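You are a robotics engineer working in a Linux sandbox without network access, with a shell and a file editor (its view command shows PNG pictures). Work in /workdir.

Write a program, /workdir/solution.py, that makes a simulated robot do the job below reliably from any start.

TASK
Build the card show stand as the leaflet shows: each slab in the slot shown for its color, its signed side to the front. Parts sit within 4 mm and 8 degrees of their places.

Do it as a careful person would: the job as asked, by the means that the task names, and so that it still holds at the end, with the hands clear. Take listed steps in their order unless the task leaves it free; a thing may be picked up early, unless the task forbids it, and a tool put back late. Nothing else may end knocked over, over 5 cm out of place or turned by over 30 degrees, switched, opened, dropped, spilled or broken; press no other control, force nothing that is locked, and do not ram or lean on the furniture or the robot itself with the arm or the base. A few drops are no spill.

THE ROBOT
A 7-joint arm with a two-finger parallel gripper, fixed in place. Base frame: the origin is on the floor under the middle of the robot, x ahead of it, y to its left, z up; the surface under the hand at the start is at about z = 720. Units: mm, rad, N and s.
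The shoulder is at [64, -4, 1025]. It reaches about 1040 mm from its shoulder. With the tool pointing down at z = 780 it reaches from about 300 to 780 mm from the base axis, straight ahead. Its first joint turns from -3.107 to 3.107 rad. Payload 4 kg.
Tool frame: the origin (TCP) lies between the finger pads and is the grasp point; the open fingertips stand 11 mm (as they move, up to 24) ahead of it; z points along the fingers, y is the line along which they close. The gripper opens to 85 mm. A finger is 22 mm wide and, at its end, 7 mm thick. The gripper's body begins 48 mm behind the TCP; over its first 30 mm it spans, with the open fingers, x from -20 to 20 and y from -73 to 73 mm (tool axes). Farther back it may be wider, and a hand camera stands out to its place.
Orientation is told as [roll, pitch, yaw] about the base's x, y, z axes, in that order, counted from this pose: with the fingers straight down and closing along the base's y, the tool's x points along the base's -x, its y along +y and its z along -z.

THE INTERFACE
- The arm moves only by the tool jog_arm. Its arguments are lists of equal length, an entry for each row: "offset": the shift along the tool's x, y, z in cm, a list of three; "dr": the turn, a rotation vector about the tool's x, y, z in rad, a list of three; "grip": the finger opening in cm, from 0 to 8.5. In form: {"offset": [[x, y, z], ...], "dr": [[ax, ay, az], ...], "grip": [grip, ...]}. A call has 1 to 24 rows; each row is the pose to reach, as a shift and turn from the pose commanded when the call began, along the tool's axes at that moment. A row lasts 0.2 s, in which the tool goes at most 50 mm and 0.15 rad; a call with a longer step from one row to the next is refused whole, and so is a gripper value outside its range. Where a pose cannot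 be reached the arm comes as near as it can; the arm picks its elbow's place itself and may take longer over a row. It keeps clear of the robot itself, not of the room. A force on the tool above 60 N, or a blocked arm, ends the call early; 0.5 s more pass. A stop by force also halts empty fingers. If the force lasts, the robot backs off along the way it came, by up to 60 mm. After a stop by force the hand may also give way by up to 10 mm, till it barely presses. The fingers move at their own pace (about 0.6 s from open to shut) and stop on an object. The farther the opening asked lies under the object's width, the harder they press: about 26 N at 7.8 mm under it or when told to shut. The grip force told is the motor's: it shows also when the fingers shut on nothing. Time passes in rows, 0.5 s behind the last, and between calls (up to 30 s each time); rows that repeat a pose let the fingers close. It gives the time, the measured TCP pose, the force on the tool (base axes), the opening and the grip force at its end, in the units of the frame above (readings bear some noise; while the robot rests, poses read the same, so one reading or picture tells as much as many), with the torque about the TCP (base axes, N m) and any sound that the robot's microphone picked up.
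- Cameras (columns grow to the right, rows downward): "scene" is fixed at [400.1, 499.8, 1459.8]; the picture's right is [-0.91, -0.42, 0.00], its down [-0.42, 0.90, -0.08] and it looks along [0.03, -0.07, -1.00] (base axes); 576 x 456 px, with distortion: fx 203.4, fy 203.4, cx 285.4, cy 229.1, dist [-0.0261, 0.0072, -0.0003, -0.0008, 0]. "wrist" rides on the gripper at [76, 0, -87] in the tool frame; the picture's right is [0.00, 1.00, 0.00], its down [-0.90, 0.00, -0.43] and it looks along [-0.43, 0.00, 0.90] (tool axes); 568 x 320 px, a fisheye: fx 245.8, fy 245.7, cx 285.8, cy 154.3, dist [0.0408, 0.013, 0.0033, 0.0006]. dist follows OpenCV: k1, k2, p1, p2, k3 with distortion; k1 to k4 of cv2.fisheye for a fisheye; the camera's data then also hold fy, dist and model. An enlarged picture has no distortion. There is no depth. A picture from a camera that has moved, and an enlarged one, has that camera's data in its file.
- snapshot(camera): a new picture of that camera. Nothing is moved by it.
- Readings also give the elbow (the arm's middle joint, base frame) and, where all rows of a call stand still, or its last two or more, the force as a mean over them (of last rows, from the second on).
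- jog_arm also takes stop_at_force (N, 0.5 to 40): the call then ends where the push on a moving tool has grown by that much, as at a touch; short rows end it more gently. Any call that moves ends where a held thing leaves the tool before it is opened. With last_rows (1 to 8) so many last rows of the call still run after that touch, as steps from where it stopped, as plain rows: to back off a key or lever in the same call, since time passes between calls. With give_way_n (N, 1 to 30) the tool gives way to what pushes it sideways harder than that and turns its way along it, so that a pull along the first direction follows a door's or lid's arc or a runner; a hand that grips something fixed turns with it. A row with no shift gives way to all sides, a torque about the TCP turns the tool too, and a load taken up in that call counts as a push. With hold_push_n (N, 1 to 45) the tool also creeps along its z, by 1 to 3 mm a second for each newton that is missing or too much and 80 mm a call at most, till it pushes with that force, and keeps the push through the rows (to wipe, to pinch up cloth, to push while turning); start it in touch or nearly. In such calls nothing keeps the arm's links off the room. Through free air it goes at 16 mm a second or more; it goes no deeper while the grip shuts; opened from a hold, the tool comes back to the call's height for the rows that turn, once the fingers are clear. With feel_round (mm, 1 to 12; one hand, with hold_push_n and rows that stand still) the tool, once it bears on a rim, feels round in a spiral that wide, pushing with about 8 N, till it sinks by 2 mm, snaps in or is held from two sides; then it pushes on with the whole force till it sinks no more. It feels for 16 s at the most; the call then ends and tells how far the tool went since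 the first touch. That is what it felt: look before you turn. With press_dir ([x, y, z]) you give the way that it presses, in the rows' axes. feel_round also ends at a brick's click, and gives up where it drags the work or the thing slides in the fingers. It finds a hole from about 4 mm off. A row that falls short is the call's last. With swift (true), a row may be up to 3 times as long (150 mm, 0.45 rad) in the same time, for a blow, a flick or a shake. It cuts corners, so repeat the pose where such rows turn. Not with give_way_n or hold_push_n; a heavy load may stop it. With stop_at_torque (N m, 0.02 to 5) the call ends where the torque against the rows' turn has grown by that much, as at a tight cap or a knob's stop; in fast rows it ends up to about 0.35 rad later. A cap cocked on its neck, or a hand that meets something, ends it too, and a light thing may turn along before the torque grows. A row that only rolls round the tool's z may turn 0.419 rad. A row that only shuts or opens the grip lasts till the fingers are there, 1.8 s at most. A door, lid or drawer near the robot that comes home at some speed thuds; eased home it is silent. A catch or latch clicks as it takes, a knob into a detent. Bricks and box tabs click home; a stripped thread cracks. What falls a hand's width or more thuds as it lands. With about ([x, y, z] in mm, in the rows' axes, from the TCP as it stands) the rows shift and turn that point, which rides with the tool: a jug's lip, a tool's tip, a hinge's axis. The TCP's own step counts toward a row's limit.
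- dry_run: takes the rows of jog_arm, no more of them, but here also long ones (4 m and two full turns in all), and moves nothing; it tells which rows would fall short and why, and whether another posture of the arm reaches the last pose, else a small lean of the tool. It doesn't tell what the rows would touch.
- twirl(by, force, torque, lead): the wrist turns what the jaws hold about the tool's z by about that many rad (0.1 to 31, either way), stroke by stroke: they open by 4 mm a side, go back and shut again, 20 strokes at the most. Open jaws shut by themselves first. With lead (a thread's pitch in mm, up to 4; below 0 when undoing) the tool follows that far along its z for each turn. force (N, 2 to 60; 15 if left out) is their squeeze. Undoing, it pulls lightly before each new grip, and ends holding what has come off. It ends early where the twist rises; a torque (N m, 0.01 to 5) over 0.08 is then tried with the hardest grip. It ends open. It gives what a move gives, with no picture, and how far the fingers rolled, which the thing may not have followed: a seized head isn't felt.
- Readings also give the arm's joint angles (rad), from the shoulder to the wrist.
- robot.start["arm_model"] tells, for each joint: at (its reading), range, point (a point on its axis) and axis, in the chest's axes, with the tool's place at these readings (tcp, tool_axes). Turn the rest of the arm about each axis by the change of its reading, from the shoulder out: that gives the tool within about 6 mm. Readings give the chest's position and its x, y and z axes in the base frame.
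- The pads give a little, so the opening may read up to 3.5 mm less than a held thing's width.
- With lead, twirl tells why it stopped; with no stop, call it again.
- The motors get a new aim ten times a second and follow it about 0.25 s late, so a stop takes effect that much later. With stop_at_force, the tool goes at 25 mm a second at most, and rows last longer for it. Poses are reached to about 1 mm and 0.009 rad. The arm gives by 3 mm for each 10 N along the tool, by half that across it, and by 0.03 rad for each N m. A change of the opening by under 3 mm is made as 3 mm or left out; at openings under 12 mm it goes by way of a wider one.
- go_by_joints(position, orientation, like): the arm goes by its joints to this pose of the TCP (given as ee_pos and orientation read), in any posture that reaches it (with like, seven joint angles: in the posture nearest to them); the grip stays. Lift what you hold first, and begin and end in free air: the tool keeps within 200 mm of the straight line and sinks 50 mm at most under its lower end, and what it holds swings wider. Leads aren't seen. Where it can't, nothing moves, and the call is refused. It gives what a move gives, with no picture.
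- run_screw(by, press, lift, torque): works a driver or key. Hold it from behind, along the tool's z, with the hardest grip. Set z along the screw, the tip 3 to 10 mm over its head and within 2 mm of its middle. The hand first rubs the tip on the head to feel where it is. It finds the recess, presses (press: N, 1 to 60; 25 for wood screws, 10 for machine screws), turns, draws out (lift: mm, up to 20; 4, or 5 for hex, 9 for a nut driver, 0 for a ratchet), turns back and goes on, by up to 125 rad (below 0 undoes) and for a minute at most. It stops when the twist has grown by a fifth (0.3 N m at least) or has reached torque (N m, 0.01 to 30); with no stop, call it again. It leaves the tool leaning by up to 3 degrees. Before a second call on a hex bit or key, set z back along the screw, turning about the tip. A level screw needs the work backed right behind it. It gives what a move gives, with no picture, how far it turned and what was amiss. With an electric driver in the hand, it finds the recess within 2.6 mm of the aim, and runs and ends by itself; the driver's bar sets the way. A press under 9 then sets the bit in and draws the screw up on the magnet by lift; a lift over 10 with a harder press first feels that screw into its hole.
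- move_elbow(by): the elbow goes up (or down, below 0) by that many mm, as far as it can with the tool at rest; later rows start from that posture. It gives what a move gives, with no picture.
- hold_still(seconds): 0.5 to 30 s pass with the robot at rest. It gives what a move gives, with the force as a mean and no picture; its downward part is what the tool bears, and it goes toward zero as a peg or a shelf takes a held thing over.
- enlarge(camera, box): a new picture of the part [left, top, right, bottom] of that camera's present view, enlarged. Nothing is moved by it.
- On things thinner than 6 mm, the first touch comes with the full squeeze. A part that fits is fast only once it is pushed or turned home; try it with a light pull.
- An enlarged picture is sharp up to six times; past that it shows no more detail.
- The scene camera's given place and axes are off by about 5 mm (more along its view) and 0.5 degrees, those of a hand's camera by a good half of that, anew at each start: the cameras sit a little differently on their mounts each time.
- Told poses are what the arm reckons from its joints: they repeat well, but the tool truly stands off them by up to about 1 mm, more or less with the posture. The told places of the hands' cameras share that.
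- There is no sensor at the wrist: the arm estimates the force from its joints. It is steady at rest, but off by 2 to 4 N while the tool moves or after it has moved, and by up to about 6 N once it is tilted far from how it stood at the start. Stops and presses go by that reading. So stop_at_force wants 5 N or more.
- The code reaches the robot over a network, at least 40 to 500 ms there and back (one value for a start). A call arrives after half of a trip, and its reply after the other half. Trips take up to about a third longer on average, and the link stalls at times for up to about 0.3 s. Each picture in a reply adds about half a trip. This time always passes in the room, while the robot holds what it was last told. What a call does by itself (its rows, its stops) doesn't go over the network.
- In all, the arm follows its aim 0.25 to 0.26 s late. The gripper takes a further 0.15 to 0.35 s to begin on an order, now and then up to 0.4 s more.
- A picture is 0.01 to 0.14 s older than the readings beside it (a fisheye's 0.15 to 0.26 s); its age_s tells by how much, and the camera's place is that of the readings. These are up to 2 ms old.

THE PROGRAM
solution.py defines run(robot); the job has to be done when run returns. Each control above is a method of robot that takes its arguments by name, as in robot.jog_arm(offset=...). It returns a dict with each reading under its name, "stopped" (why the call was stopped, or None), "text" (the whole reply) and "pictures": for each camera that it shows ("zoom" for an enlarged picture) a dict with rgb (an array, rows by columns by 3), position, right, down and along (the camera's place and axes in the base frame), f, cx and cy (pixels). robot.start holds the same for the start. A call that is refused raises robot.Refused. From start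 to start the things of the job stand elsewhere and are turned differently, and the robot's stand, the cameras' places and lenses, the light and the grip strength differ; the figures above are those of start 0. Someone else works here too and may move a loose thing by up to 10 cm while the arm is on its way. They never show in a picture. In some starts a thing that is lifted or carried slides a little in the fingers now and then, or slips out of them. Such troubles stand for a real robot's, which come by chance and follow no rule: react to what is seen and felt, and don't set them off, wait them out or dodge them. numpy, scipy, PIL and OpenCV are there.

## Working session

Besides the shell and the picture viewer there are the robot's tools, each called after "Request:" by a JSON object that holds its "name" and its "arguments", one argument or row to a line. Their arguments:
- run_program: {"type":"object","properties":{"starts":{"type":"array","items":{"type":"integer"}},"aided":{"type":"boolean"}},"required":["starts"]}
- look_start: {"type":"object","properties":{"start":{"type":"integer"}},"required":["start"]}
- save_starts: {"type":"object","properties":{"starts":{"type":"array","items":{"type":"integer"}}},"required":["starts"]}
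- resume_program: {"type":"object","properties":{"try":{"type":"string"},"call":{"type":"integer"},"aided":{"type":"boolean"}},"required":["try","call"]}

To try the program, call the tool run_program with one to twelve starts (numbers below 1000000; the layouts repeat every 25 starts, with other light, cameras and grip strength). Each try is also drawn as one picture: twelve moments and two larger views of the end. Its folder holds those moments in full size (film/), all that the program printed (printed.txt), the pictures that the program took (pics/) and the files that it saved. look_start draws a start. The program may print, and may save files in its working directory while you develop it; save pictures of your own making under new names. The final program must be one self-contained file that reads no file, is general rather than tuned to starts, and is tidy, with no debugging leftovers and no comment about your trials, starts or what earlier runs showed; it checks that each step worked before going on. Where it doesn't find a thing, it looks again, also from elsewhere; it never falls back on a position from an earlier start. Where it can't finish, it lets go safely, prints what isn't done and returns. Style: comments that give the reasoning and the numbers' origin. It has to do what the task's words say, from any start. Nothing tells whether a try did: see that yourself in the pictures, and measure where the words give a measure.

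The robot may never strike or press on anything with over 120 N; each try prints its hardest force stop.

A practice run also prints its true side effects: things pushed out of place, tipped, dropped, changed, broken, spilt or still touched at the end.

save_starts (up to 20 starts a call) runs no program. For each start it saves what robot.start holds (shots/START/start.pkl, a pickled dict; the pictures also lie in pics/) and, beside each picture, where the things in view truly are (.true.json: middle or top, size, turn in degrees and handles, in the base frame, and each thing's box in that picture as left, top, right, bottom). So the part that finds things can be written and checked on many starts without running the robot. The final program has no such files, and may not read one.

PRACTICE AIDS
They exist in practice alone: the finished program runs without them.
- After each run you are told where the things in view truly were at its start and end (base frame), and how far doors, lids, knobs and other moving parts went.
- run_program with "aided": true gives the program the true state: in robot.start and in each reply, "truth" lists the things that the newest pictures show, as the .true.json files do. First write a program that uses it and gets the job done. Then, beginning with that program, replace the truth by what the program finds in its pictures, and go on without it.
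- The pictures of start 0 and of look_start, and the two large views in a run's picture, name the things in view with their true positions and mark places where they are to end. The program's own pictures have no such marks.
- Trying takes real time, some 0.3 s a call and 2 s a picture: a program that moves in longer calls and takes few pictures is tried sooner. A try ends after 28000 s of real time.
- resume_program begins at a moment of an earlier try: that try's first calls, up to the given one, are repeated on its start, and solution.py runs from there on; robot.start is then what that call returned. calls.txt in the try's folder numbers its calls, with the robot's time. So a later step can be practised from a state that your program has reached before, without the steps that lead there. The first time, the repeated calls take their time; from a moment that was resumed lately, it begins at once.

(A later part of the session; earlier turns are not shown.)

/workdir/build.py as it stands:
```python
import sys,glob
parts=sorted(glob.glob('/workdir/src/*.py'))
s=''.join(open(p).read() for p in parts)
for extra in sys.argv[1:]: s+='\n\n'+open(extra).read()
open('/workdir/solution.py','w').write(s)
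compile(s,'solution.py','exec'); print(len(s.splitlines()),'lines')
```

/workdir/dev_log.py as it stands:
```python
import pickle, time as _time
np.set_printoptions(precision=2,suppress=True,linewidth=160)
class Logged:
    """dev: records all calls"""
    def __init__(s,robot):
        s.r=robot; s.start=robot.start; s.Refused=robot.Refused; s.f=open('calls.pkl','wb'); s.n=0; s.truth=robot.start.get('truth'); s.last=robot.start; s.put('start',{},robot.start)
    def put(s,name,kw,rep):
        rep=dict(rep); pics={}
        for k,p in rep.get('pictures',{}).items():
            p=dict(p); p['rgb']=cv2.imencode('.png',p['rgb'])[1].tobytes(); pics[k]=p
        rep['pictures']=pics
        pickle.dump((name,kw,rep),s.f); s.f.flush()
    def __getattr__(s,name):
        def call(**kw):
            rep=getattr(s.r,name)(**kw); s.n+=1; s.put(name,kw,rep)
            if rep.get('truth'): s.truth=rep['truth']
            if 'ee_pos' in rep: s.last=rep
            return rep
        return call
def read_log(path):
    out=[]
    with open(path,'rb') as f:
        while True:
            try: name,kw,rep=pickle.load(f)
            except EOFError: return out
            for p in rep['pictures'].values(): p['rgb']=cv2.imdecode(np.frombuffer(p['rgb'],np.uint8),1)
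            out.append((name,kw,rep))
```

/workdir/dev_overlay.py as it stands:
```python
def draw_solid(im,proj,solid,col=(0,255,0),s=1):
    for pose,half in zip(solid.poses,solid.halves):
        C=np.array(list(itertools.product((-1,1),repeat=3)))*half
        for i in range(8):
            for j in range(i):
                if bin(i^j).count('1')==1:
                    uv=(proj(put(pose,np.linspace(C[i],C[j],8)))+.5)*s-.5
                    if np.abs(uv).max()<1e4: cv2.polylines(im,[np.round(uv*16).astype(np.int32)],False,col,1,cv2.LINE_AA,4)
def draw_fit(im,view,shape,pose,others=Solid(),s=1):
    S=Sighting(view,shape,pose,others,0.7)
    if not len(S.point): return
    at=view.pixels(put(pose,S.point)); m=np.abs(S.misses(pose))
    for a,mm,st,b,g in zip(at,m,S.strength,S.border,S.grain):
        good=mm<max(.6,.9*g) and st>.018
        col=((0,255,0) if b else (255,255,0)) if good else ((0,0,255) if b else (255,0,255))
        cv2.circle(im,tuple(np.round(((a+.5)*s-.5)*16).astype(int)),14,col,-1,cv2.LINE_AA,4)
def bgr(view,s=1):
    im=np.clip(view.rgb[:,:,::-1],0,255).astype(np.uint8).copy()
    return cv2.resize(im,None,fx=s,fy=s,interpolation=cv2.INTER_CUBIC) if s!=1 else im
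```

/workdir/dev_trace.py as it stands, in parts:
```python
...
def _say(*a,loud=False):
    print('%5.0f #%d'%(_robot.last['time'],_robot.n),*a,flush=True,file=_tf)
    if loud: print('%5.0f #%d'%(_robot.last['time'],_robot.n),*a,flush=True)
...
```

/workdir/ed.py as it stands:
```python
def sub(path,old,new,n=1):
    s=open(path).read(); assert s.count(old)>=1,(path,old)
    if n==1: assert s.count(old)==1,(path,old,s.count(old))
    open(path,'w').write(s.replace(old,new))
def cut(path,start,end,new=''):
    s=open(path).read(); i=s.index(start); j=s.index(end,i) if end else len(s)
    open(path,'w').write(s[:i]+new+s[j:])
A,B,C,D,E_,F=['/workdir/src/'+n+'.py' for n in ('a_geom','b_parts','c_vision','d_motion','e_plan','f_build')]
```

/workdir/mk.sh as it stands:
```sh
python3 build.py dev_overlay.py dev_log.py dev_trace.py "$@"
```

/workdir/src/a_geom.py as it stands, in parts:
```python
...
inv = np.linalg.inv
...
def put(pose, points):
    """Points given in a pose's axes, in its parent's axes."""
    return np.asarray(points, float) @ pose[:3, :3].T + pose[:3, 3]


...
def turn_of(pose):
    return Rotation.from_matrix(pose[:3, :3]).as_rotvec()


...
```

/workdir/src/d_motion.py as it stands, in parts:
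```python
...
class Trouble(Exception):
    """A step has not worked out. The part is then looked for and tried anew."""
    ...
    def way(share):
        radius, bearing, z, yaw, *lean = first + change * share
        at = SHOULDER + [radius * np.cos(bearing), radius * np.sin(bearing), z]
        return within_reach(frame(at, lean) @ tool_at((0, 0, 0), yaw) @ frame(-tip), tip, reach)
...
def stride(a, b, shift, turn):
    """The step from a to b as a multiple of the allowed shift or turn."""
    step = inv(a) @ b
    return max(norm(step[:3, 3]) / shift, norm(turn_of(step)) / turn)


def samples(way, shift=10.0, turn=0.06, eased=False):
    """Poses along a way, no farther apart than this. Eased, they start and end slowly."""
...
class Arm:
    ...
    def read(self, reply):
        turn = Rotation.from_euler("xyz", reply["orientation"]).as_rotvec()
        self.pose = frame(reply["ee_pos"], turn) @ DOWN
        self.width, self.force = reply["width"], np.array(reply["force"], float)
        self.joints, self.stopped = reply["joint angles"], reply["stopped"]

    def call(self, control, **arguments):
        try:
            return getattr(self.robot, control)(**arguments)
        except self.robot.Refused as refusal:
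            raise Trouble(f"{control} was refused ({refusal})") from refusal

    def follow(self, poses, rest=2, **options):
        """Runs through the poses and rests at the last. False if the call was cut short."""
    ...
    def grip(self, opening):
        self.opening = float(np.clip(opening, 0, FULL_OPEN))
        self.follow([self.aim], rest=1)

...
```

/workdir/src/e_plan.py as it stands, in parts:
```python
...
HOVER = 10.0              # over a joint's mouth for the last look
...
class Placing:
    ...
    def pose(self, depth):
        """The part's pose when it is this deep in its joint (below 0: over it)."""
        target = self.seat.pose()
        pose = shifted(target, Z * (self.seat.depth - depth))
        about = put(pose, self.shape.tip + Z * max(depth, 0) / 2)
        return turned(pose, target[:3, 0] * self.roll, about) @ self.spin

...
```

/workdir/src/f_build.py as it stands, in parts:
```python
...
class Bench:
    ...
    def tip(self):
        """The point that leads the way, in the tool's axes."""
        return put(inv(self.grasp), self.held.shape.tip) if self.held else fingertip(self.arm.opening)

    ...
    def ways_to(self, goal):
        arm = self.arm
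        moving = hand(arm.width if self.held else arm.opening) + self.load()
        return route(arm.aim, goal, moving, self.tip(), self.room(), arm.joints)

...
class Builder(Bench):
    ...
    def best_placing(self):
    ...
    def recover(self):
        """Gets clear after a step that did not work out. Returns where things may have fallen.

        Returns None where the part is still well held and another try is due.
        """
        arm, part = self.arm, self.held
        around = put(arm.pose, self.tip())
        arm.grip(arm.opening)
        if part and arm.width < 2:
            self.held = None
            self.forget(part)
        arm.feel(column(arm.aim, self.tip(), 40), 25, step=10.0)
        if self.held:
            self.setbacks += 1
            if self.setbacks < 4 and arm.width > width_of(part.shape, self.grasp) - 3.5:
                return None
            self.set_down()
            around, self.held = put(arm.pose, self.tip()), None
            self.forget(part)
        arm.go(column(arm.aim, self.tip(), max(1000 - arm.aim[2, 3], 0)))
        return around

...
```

Request:
{"name": "run_program", "arguments": {
  "starts": [0,3,8,10],
  "aided": true
}}

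```text
start 0: the program ran to its end; ended at 799 s after 408 calls; force stops 0; side effects: none; picture: runs/018_start0/film.png
truly, at the start (base frame, mm): display base middle [441.0, 252.0, 732.0], turned -41.0 degrees; short post middle [263.0, 536.0, 766.0], turned -52.0 degrees; short post middle [226.0, 583.0, 766.0], turned -52.0 degrees; slotted rail middle [139.0, 478.0, 751.0], turned -52.0 degrees; tall post middle [299.0, 488.0, 799.0], turned -52.0 degrees; tall post middle [189.0, 631.0, 799.0], turned -52.0 degrees; slotted rail middle [193.0, 520.0, 751.0], turned -52.0 degrees; autograph slab middle [635.0, -11.0, 794.0], turned -56.0 degrees; autograph slab middle [631.0, 111.0, 794.0], turned 124.0 degrees; autograph slab middle [581.0, -47.0, 794.0], turned 124.0 degrees; autograph slab middle [689.0, 25.0, 794.0], turned -56.0 degrees; autograph slab middle [523.0, 39.0, 794.0], turned -56.0 degrees; autograph slab middle [577.0, 75.0, 794.0], turned -56.0 degrees; foam block middle [192.0, 519.0, 730.0], turned -52.0 degrees
truly, at the end (base frame, mm): display base middle [441.0, 252.0, 732.0], turned -41.0 degrees; short post middle [363.0, 320.0, 770.0], turned -131.0 degrees; short post middle [519.0, 184.0, 770.0], turned -131.0 degrees; slotted rail middle [478.0, 296.0, 870.0], turned 139.0 degrees; tall post middle [401.0, 364.0, 803.0], turned -41.0 degrees; tall post middle [556.0, 228.0, 803.0], turned -131.0 degrees; slotted rail middle [441.0, 252.0, 805.0], turned -41.0 degrees; autograph slab middle [369.0, 238.0, 797.0], turned -41.0 degrees; autograph slab middle [435.0, 180.0, 797.0], turned -41.0 degrees; autograph slab middle [408.0, 281.0, 869.0], turned -41.0 degrees; autograph slab middle [474.0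, 224.0, 869.0], turned -41.0 degrees; autograph slab middle [445.0, 325.0, 934.0], turned -41.0 degrees; autograph slab middle [512.0, 267.0, 934.0], turned -41.0 degrees
The stand is built.
  799 #408 done, real 1124 s, cpu 174 s

start 3: the program ran to its end; ended at 763 s after 420 calls; force stops 0; side effects: none; picture: runs/018_start3/film.png
truly, at the start (base frame, mm): display base middle [411.0, 347.0, 732.0], turned -159.0 degrees; short post middle [274.0, 612.0, 766.0], turned -48.0 degrees; short post middle [234.0, 657.0, 766.0], turned -48.0 degrees; slotted rail middle [155.0, 546.0, 751.0], turned -48.0 degrees; tall post middle [314.0, 568.0, 799.0], turned -48.0 degrees; tall post middle [194.0, 702.0, 799.0], turned -48.0 degrees; slotted rail middle [205.0, 591.0, 751.0], turned -48.0 degrees; autograph slab middle [683.0, 0.0, 794.0], turned -53.0 degrees; autograph slab middle [672.0, 122.0, 794.0], turned 127.0 degrees; autograph slab middle [632.0, -40.0, 794.0], turned 127.0 degrees; autograph slab middle [735.0, 39.0, 794.0], turned -53.0 degrees; autograph slab middle [568.0, 43.0, 794.0], turned -53.0 degrees; autograph slab middle [620.0, 82.0, 794.0], turned -53.0 degrees; sorting block middle [652.0, 41.0, 734.0], turned -53.0 degrees
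truly, at the end (base frame, mm): display base middle [411.0, 347.0, 732.0], turned -159.0 degrees; short post middle [506.0, 384.0, 770.0], turned 111.0 degrees; short post middle [314.0, 310.0, 770.0], turned -159.0 degrees; slotted rail middle [432.0, 294.0, 870.0], turned 21.0 degrees; tall post middle [528.0, 331.0, 803.0], turned 111.0 degrees; tall post middle [335.0, 256.0, 803.0], turned 111.0 degrees; slotted rail middle [411.0, 347.0, 805.0], turned -159.0 degrees; autograph slab middle [431.0, 417.0, 797.0], turned -159.0 degrees; autograph slab middle [348.0, 385.0, 797.0], turned -159.0 degrees; autograph slab middle [453.0, 363.0, 869.0], turned -159.0 degrees; autograph slab middle [371.0, 331.0, 869.0], turned -159.0 degrees; autograph slab middle [472.0, 309.0, 934.0], turned -159.0 degrees; autograph slab middle [391.0, 278.0, 934.0], turned -159.0 degrees
The stand is built.
  763 #420 done, real 1060 s, cpu 157 s

start 8: the program ran to its end; ended at 745 s after 382 calls; force stops 0; side effects: none; picture: runs/018_start8/film.png
truly, at the start (base frame, mm): display base middle [445.0, 320.0, 732.0], turned -147.0 degrees; short post middle [274.0, 600.0, 766.0], turned -49.0 degrees; short post middle [235.0, 646.0, 766.0], turned -49.0 degrees; slotted rail middle [153.0, 536.0, 751.0], turned -49.0 degrees; tall post middle [313.0, 555.0, 799.0], turned -49.0 degrees; tall post middle [196.0, 691.0, 799.0], turned -49.0 degrees; slotted rail middle [205.0, 581.0, 751.0], turned -49.0 degrees; autograph slab middle [677.0, 37.0, 794.0], turned -42.0 degrees; autograph slab middle [642.0, 154.0, 794.0], turned 138.0 degrees; autograph slab middle [633.0, -12.0, 794.0], turned 138.0 degrees; autograph slab middle [720.0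, 85.0, 794.0], turned -42.0 degrees; autograph slab middle [556.0, 57.0, 794.0], turned -42.0 degrees; autograph slab middle [599.0, 105.0, 794.0], turned -42.0 degrees; foam block middle [204.0, 580.0, 730.0], turned -49.0 degrees
truly, at the end (base frame, mm): display base middle [445.0, 320.0, 732.0], turned -147.0 degrees; short post middle [531.0, 376.0, 770.0], turned 123.0 degrees; short post middle [359.0, 263.0, 770.0], turned -147.0 degrees; slotted rail middle [477.0, 271.0, 870.0], turned 33.0 degrees; tall post middle [563.0, 328.0, 803.0], turned 123.0 degrees; tall post middle [391.0, 215.0, 803.0], turned 123.0 degrees; slotted rail middle [445.0, 319.0, 805.0], turned -147.0 degrees; autograph slab middle [450.0, 392.0, 797.0], turned -147.0 degrees; autograph slab middle [377.0, 344.0, 797.0], turned -147.0 degrees; autograph slab middle [481.0, 343.0, 869.0], turned -147.0 degrees; autograph slab middle [409.0, 295.0, 869.0], turned -147.0 degrees; autograph slab middle [514.0, 296.0, 934.0], turned -147.0 degrees; autograph slab middle [440.0, 247.0, 934.0], turned -147.0 degrees
The stand is built.
  745 #382 done, real 997 s, cpu 132 s

start 10: the program ran to its end; ended at 1006 s after 473 calls; force stops 0; side effects: none; picture: runs/018_start10/film.png
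truly, at the start (base frame, mm): display base middle [437.0, 305.0, 732.0], turned -42.0 degrees; short post middle [273.0, 591.0, 766.0], turned -48.0 degrees; short post middle [233.0, 636.0, 766.0], turned -48.0 degrees; slotted rail middle [154.0, 524.0, 751.0], turned -48.0 degrees; tall post middle [313.0, 546.0, 799.0], turned -48.0 degrees; tall post middle [193.0, 680.0, 799.0], turned -48.0 degrees; slotted rail middle [204.0, 570.0, 751.0], turned -48.0 degrees; autograph slab middle [685.0, 60.0, 794.0], turned -39.0 degrees; autograph slab middle [646.0, 177.0, 794.0], turned 141.0 degrees; autograph slab middle [644.0, 10.0, 794.0], turned 141.0 degrees; autograph slab middle [726.0, 111.0, 794.0], turned -39.0 degrees; autograph slab middle [563.0, 76.0, 794.0], turned -39.0 degrees; autograph slab middle [605.0, 127.0, 794.0], turned -39.0 degrees; foam block middle [204.0, 569.0, 730.0], turned -48.0 degrees
truly, at the end (base frame, mm): display base middle [437.0, 305.0, 732.0], turned -42.0 degrees; short post middle [514.0, 237.0, 770.0], turned 48.0 degrees; short post middle [361.0, 374.0, 770.0], turned -132.0 degrees; slotted rail middle [476.0, 349.0, 870.0], turned 138.0 degrees; tall post middle [400.0, 417.0, 803.0], turned -42.0 degrees; tall post middle [553.0, 280.0, 803.0], turned -132.0 degrees; slotted rail middle [438.0, 305.0, 805.0], turned -42.0 degrees; autograph slab middle [366.0, 292.0, 797.0], turned -42.0 degrees; autograph slab middle [431.0, 234.0, 797.0], turned -42.0 degrees; autograph slab middle [405.0, 335.0, 869.0], turned -42.0 degrees; autograph slab middle [470.0, 277.0, 869.0], turned -42.0 degrees; autograph slab middle [443.0, 379.0, 934.0], turned -42.0 degrees; autograph slab middle [509.0, 320.0, 934.0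], turned -42.0 degrees
  472 #225 TROUBLE in pick the part slipped out of the fingers rwa:1.00 w 0.0 F [0.8, 0.0, -0.7] stopped in row 7: the held thing left th
Trying again: the part slipped out of the fingers.
  473 #226 TROUBLE in recover the part slipped out of the fingers rwa:1.00 w 0.0 F [0.7, 0.0, -0.8] stopped in row 1: the held thing left th
Trying again: the part slipped out of the fingers.
The stand is built.
 1005 #473 done, real 1406 s, cpu 229 s
```

```bash
cd /workdir; cut -c1-190 runs/018_start0/trace.txt | grep -v -E "see_loose|see_joint" | sed -n 4,70p
```

```text
   83 #27 survey rat:606,33,733/124/0 fot:192,519,729/128/0 lep:299,488,798/39/0 rip:189,631,799/38/0 tor:139,478,750/128/0 lep:262,536,766/39/0 rip:225,583,766/35/0 mir:192,519,750/128/0 or
  105 #39 pick left tall post w 20.0 at [-0. -0. 79.] tool z [-0. -0. -1.] q [564.81   1.02  -2.03]  cpu 1
  111 #43 carry to stand roll 0.00/0.00 depth 15.0 down 1.00 q [522.68   0.94  -1.54] j [-0.33  0.96 -1.74]  cpu 0
  119 #49 insert True off [0.5 0.4 0.2] F [ 1.1 -1.   1.5]   cpu 0
  122 #52 see_built left tall post [-0.4  0.6 -0.2] [0 2 0] poa:1.00 cpu 0
  154 #71 pick right tall post w 20.0 at [ 0.  0. 79.] tool z [ 0.  0. -1.] q [661.87   1.28   2.43]  cpu 1
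  164 #76 carry to stand roll 0.00/0.00 depth 15.0 down 1.00 q [566.94   1.03   2.  ] j [-1.07  1.29  1.4 ]  cpu 0
  172 #82 insert True off [ 0.1 -0.1  0. ] F [0.7 0.2 0.6]   cpu 0
  175 #85 see_built right tall post [-0.2  0.1  0.1] [-1  0  2] poa:0.96 cpu 0
  203 #101 pick top rail w 30.0 at [-1.  0.  4.] tool z [-0.  0. -1.] q [490.48   0.72  -2.31]  cpu 1
  216 #106 carry to stand roll 0.00/0.00 depth 18.0 down 1.00 q [549.67   1.08   1.81] j [-1.12  1.32  1.2 ]  cpu 0
  223 #112   cut short stopped in row 6: the force on the tool changed by as much a F [ 0.7  0.8 -0.3] w 30.0 [  0.2   0.4 -16.2] [ 3 -4  3] []
  231 #118 insert True off [-0.2  0.1 -0.7] F [ 0.4 -1.1  0. ]   cpu 0
  234 #121 see_built top rail [-0.7  0.   0. ] [ 1  0 -2] rwa:0.97 cpu 0
  234 #121   plan left short post open 40 [ 0.  0. 65.] [array([-0.02, -0.  , 28.  ])] down 0.92 cpu 10
  275 #140 pick left short post w 20.0 at [ 0.  4. 16.] tool z [ 0.    0.39 -0.92] q [522.36   0.71  -1.45]  cpu 11
  285 #144 carry to stand roll 0.00/0.00 depth 15.0 down 0.92 q [319.88   0.08  -0.23] j [-0.13 -0.09 -2.57]  cpu 1
  293 #150 insert True off [0.4 0.2 0.1] F [ 0.9 -1.   3.3]   cpu 0
  296 #153 see_built left short post [ 0.3 -0.1  0.4] [-6  1  2] poa:0.98 cpu 0
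  296 #153   plan right short post open 40 [ 0.  0. 65.] [array([-0.02, -0.01, 28.  ])] down 0.98 cpu 6
  330 #171 pick right short post w 20.0 at [ 0.  2. 15.] tool z [ 0.    0.2  -0.98] q [576.53   0.83  -1.97]  cpu 6
  342 #176 carry to stand roll 0.00/0.00 depth 15.0 down 0.98 q [444.75   0.47  -2.4 ] j [ 0.19  0.5  -2.2 ]  cpu 1
  349 #182 insert True off [0.1 0.4 0.7] F [ 0.5 -1.1  1. ]   cpu 0
  352 #185 see_built right short post [0.2 0.9 0.3] [-1  1  1] poa:0.97 cpu 0
  352 #185   plan middle rail open 50 [ 0.  0. 65.] [array([ 0.02, -0.  , 28.  ])] down 1.00 cpu 14
  400 #205 pick middle rail w 30.0 at [-1.  0.  7.] tool z [ 0. -0. -1.] q [541.98   0.83   0.91]  cpu 14
  409 #209 carry to stand roll 0.20/0.00 depth 5.2 down 0.98 q [411.87   0.49   2.02] j [-0.8   0.62  1.24]  cpu 1
  414 #213 insert True off [ 0.   0.7 -0.6] F [ 1.2 -1.4 -0.3]   cpu 0
  417 #216 see_built middle rail [0.1 0.2 0.1] [-2  1  3] rwa:0.95 cpu 0
  442 #233 pick orange slab w 6.5 at [  0.   0. 100.] tool z [ 0.  0. -1.] q [493.19   0.9    2.08]  cpu 1
  451 #237 carry to stand roll 0.00/0.00 depth 15.0 down 1.00 q [586.15   1.34   1.73] j [-0.92  1.44  1.34]  cpu 0
  459 #243 insert True off [ 0.1  0.2 -0.4] F [ 0.6 -1.1  0.2]   cpu 0
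  464 #247 see_built orange slab [ 0.1 -1.2  0.2] [-12  -3   3] sor:1.00 cpu 1
  490 #262 pick purple slab w 6.5 at [  1.   0. 100.] tool z [-0.  0. -1.] q [548.56   1.01   2.02]  cpu 1
  499 #266 carry to stand roll 0.00/0.00 depth 15.0 down 1.00 q [603.17   1.37   1.9 ] j [-0.9   1.47  1.51]  cpu 1
  507 #272 insert True off [-0.1  0.7  0.7] F [0.  0.2 2.5]   cpu 0
  513 #276 see_built purple slab [ 0.2 -1.  -0.1] [-13  -1  -6] spu:1.00 cpu 1
  513 #276   plan green slab open 26 [ 0.  0. 65.] [array([-0.  , -0.03, 28.  ])] down 1.00 cpu 10
  549 #290 pick green slab w 6.5 at [ -0.   0. 100.] tool z [ 0.  0. -1.] q [547.83   1.    -0.88]  cpu 10
  562 #295 carry to stand roll 0.11/0.09 depth 11.2 down 0.99 q [462.62   0.9    1.78] j [-1.01  1.01  1.27]  cpu 1
  570 #301 insert True off [ 0.4 -0.   0. ] F [ 0.7 -0.1 -0.1]   cpu 0
  575 #305 see_built green slab [0.5 0.3 0.1] [ 2 -1 -7] sgr:0.97 cpu 0
  575 #305   plan blue slab open 26 [ 0.  0. 65.] [array([ 0.12,  0.1 , 28.  ])] down 1.00 cpu 10
  614 #324 pick blue slab w 6.5 at [  1.   0. 100.] tool z [ 0.  0. -1.] q [650.34   1.26   2.12]  cpu 11
  624 #328 carry to stand roll 0.11/0.09 depth 11.2 down 0.99 q [484.57   0.93   2.  ] j [-0.98  1.04  1.48]  cpu 1
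  632 #334 insert True off [ 0.1 -0.3 -0.3] F [ 0.3 -0.1  0. ]   cpu 0
  637 #338 see_built blue slab [-0.1  0.3  0. ] [ 1 -2  2] sbl:0.99 cpu 0
  637 #338   plan red slab open 26 [ 0.  0. 65.] [array([ 0.01, -0.01, 28.  ])] down 1.00 cpu 15
  677 #354 pick red slab w 6.5 at [  1.   0. 100.] tool z [-0.  0. -1.] q [599.56   1.12   2.19]  cpu 15
  689 #359 carry to stand roll 0.11/0.17 depth 11.2 down 0.99 q [378.34   0.61   1.84] j [-0.87  0.71  1.23]  cpu 1
  694 #363 insert True off [-0.5  0.4  0.3] F [1.7 0.2 0.5]   cpu 0
  700 #367 see_built red slab [-0.   0.4  0.1] [-1  0 -3] sre:0.98 cpu 1
  700 #367   plan yellow slab open 26 [ 0.  0. 65.] [array([ 0.03, -0.  , 28.  ])] down 1.00 cpu 16
  747 #386 pick yellow slab w 6.5 at [  0.   0. 101.] tool z [-0.  0. -1.] q [604.01   1.13  -1.17]  cpu 17
  764 #391 carry to stand roll 0.11/0.17 depth 11.2 down 0.99 q [406.52   0.66   2.09] j [-0.77  0.73  1.56]  cpu 1
  772 #397 insert True off [-0.3 -0.1  0. ] F [ 1.   0.6 -0.1]   cpu 0
  777 #401 see_built yellow slab [-0.4  0.6 -0.1] [ 1  1 -2] sye:1.00 cpu 0
  799 #408 see_built orange slab [-0.7 -0.  -0.3] [-5  2  3] sor:1.00 cpu 1
  799 #408 see_built purple slab [ 0.2  0.1 -0.4] [-6  0  0] spu:0.96 cpu 1
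  799 #408 see_built green slab [-0.1  0.3 -0.2] [1 2 3] sgr:0.91 cpu 1
  799 #408 see_built blue slab [-0.3  1.   0.4] [54  0  4] sbl:0.73 cpu 1
  799 #408 see_built red slab [-1.   0.3 -0.1] [-3  6  1] sre:0.91 cpu 0
  799 #408 see_built yellow slab [-0.5  0.2  0.2] [-3 -1  0] sye:0.95 cpu 0
  799 #408 see_built orange slab [-0.  -0.2 -0. ] [-6  3  3] sor:1.00 cpu 1
  799 #408 see_built purple slab [ 0.8  0.2 -0.3] [-6  2  1] spu:1.00 cpu 1
  799 #408 see_built green slab [ 0.4 -0.1  0.2] [-13   6  -6] sgr:0.86 cpu 1
  799 #408 see_built blue slab [ 0.2  0.5 -0.3] [-1 -1  2] sbl:0.79 cpu 0
```

```bash
cd /workdir && cut -c1-260 runs/018_start10/trace.txt | awk '$1>440 && $1<760'
```

```text
  449 #209 see_loose middle rail [0.1 0.2 0.2] [ 0 -1 -1] rwa:1.00 cpu 0
  457 #215 see_loose middle rail [-0.  -0.1 -0.1] [ 0  0 -1] rwa:1.00 cpu 0
  472 #225 TROUBLE in pick the part slipped out of the fingers rwa:1.00 w 0.0 F [0.8, 0.0, -0.7] stopped in row 7: the held thing left th
  473 #226 TROUBLE in recover the part slipped out of the fingers rwa:1.00 w 0.0 F [0.7, 0.0, -0.8] stopped in row 1: the held thing left th
  503 #242 check_parts lost: middle rail  cpu 5
  503 #242 find_standing lost:   cpu 17
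  503 #242 survey rat:645,93,734/140/0 fot:204,569,730/132/0 mir:205,570,751/132/0 ors:563,76,794/-40/0 pus:605,126,795/-40/0 grs:644,10,794/140/0 bls:726,110,794/-39/0 res:685,60,794/-40/0 yes:646,177,794/140/0  cpu 23
  503 #242   plan middle rail open 50 [ 0.  0. 65.] [array([-0.01,  0.02, 28.  ])] down 1.00 cpu 16
  542 #245 see_loose middle rail [-0.2  0.3  0.4] [0 0 2] rwa:1.00 cpu 0
  550 #251 see_loose middle rail [0.  0.  0.1] [ 0  0 -1] rwa:1.00 cpu 0
  565 #261 pick middle rail w 29.9 at [-0.  0.  7.] tool z [ 0.  0. -1.] q [591.74   0.96  -2.16]  cpu 16
  570 #263 see_joint held [-0.   0.1 -0. ] [ 0  0 -2] stand [ 0.2 -0.  -0.2] [0 0 0] rwa:0.90 bwa:0.98 cpu 0
  575 #265 carry to stand roll 0.20/0.00 depth 5.2 down 0.98 q [437.78   0.53  -1.32] j [-0.36  0.55 -1.66]  cpu 1
  575 #266 see_joint held [ 0. -0.  0.] [0 0 0] stand [-0.1  0.  -0.3] [-1  1  0] rwa:0.96 bwa:0.98 cpu 0
  579 #268 insert True off [-0.6  0.  -0.9] F [ 0.6 -0.8  0.1]   cpu 0
  582 #271 see_built middle rail [0.4 0.7 0.3] [4 1 2] rwa:0.89 cpu 0
  591 #274 see_loose orange slab [-0.4  0.   0.2] [0 0 6] sor:1.00 cpu 0
  600 #280 see_loose orange slab [ 0.4 -0.2  0.1] [-1  0 10] sor:1.00 cpu 0
  614 #290 pick orange slab w 6.5 at [ -0.   0. 100.] tool z [-0.  0. -1.] q [534.99   0.98   2.31]  cpu 1
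  619 #292 see_joint held [ 0.1 -0.3  0. ] [-2 -1  2] stand [0.1 0.  0.1] [ 0 -1  1] sor:1.00 bwa:0.89 rwa:0.82 cpu 0
  624 #294 carry to stand roll 0.00/0.00 depth 15.0 down 1.00 q [614.83   1.39   1.63] j [-1.17  1.58  1.14]  cpu 0
  624 #295 see_joint held [ 0.  -0.1 -0.1] [-1  0 -1] stand [-0.1  0.2 -0.3] [1 0 0] sor:1.00 bwa:0.90 rwa:0.67 cpu 0
  632 #300 insert True off [-0.6  0.1  0.1] F [0.2 0.3 1.8]   cpu 0
  638 #304 see_built orange slab [-0.1 -0.5  0.1] [-3 -2 -5] sor:1.00 cpu 1
  645 #306 see_loose purple slab [-0.4  0.  -0.2] [-1  0  3] spu:1.00 cpu 0
  653 #312 see_loose purple slab [0.1 0.  0. ] [-1  0  1] spu:1.00 cpu 0
  668 #322 pick purple slab w 6.5 at [ -0.   0. 101.] tool z [-0.  0. -1.] q [584.54   1.09   2.23]  cpu 1
  673 #324 see_joint held [ 0.1  0.  -0. ] [-1  0  1] stand [-0.6 -0.  -0.3] [1 0 0] spu:1.00 bwa:0.90 rwa:0.88 cpu 0
  678 #326 carry to stand roll 0.00/0.00 depth 15.0 down 1.00 q [626.79   1.42   1.79] j [-1.18  1.62  1.31]  cpu 1
  678 #327 see_joint held [ 0.1 -0.   0. ] [0 0 1] stand [ 0.3 -0.7  0. ] [-2  0  0] spu:1.00 bwa:0.93 rwa:0.71 cpu 0
  687 #332 insert True off [-0.   0.7  0.5] F [0.3 0.5 3.2]   cpu 0
  692 #336 see_built purple slab [ 0.2 -0.7  0.1] [-6  1  4] spu:1.00 cpu 1
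  692 #336   plan green slab open 26 [ 0.  0. 65.] [array([ 0.02,  0.01, 28.  ])] down 1.00 cpu 15
  717 #339 see_loose green slab [ 0.4 -0.   0.2] [ 0  0 18] sgr:1.00 cpu 0
  725 #345 see_loose green slab [ 0.1 -0.3  0.2] [-2  0  1] sgr:1.00 cpu 0
  738 #353 pick green slab w 6.5 at [  0.   0. 100.] tool z [ 0.  0. -1.] q [605.46   1.13  -0.7 ]  cpu 15
  747 #356 see_joint held [-0.1 -0.   0. ] [-1  0  1] stand [-0.4 -0.3 -0.2] [0 1 0] sgr:1.00 bwa:0.90 rwa:0.89 cpu 0
  753 #358 carry to stand roll 0.11/0.09 depth 11.2 down 0.99 q [489.38   0.93   1.66] j [-1.22  1.16  0.98]  cpu 1
  753 #359 see_joint held [ 0.1 -0.   0. ] [-1  0  0] stand [0.4 0.3 0.3] [-1 -1  0] sgr:1.00 bwa:0.94 rwa:0.79 cpu 0
```

```bash
cd /workdir && python3 - <<'E'
from ed import *
sub(F,'''        arm.grip(arm.opening)
        if part and arm.width < 2:''','''        arm.read(arm.call("hold_still", seconds=1.0))
        if part and arm.width < 2:''')
E
cat > dev_drop.py <<'E'
_carry=Builder.carry
def carry(self):
    if not hasattr(self,'rng'):
        self.rng=np.random.default_rng(int(abs(self.arm.robot.start['pictures']['wrist']['position'][0])*10)+int(abs(self.arm.robot.start['pictures']['scene']['position'][1])*1000))
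        self.todrop={self.parts[self.rng.integers(0,6)],self.parts[self.rng.integers(6,12)]}
    part=self.held; arm=self.arm
    if part not in self.todrop: return _carry(self)
    self.todrop.remove(part); placing=self.best_placing()
    ways=self.ways_to(placing.pose(-HOVER)@self.grasp)
    poses=[pose for way in ways if stride(way(0),way(1),0.02,1e-4)>1 for pose in samples(way,40.0,0.14,eased=True)[1:]]
    k=int(self.rng.integers(1,len(poses)-1))
    if k>12: arm.follow(poses[:k-10],rest=0); poses=poses[k-10:]; k=10
    P=poses[:k+1]+[poses[k]]*4; steps=inv(arm.aim)@np.array(P); w=(arm.width+8)/10
    arm.read(arm.robot.jog_arm(offset=(steps[:,:3,3]/10).tolist(),dr=[turn_of(s).tolist() for s in steps],grip=[0]*(k-1)+[min(w,8.5)]*(len(P)-k+1)))
    arm.aim=arm.pose
    _say('DROP',part.name,np.round(put(poses[k],self.tip())),loud=True)
    arm.grip(0)
    raise Trouble("injected drop")
Builder.carry=carry
E
sh mk.sh dev_drop.py
```

```text
2362 lines
```

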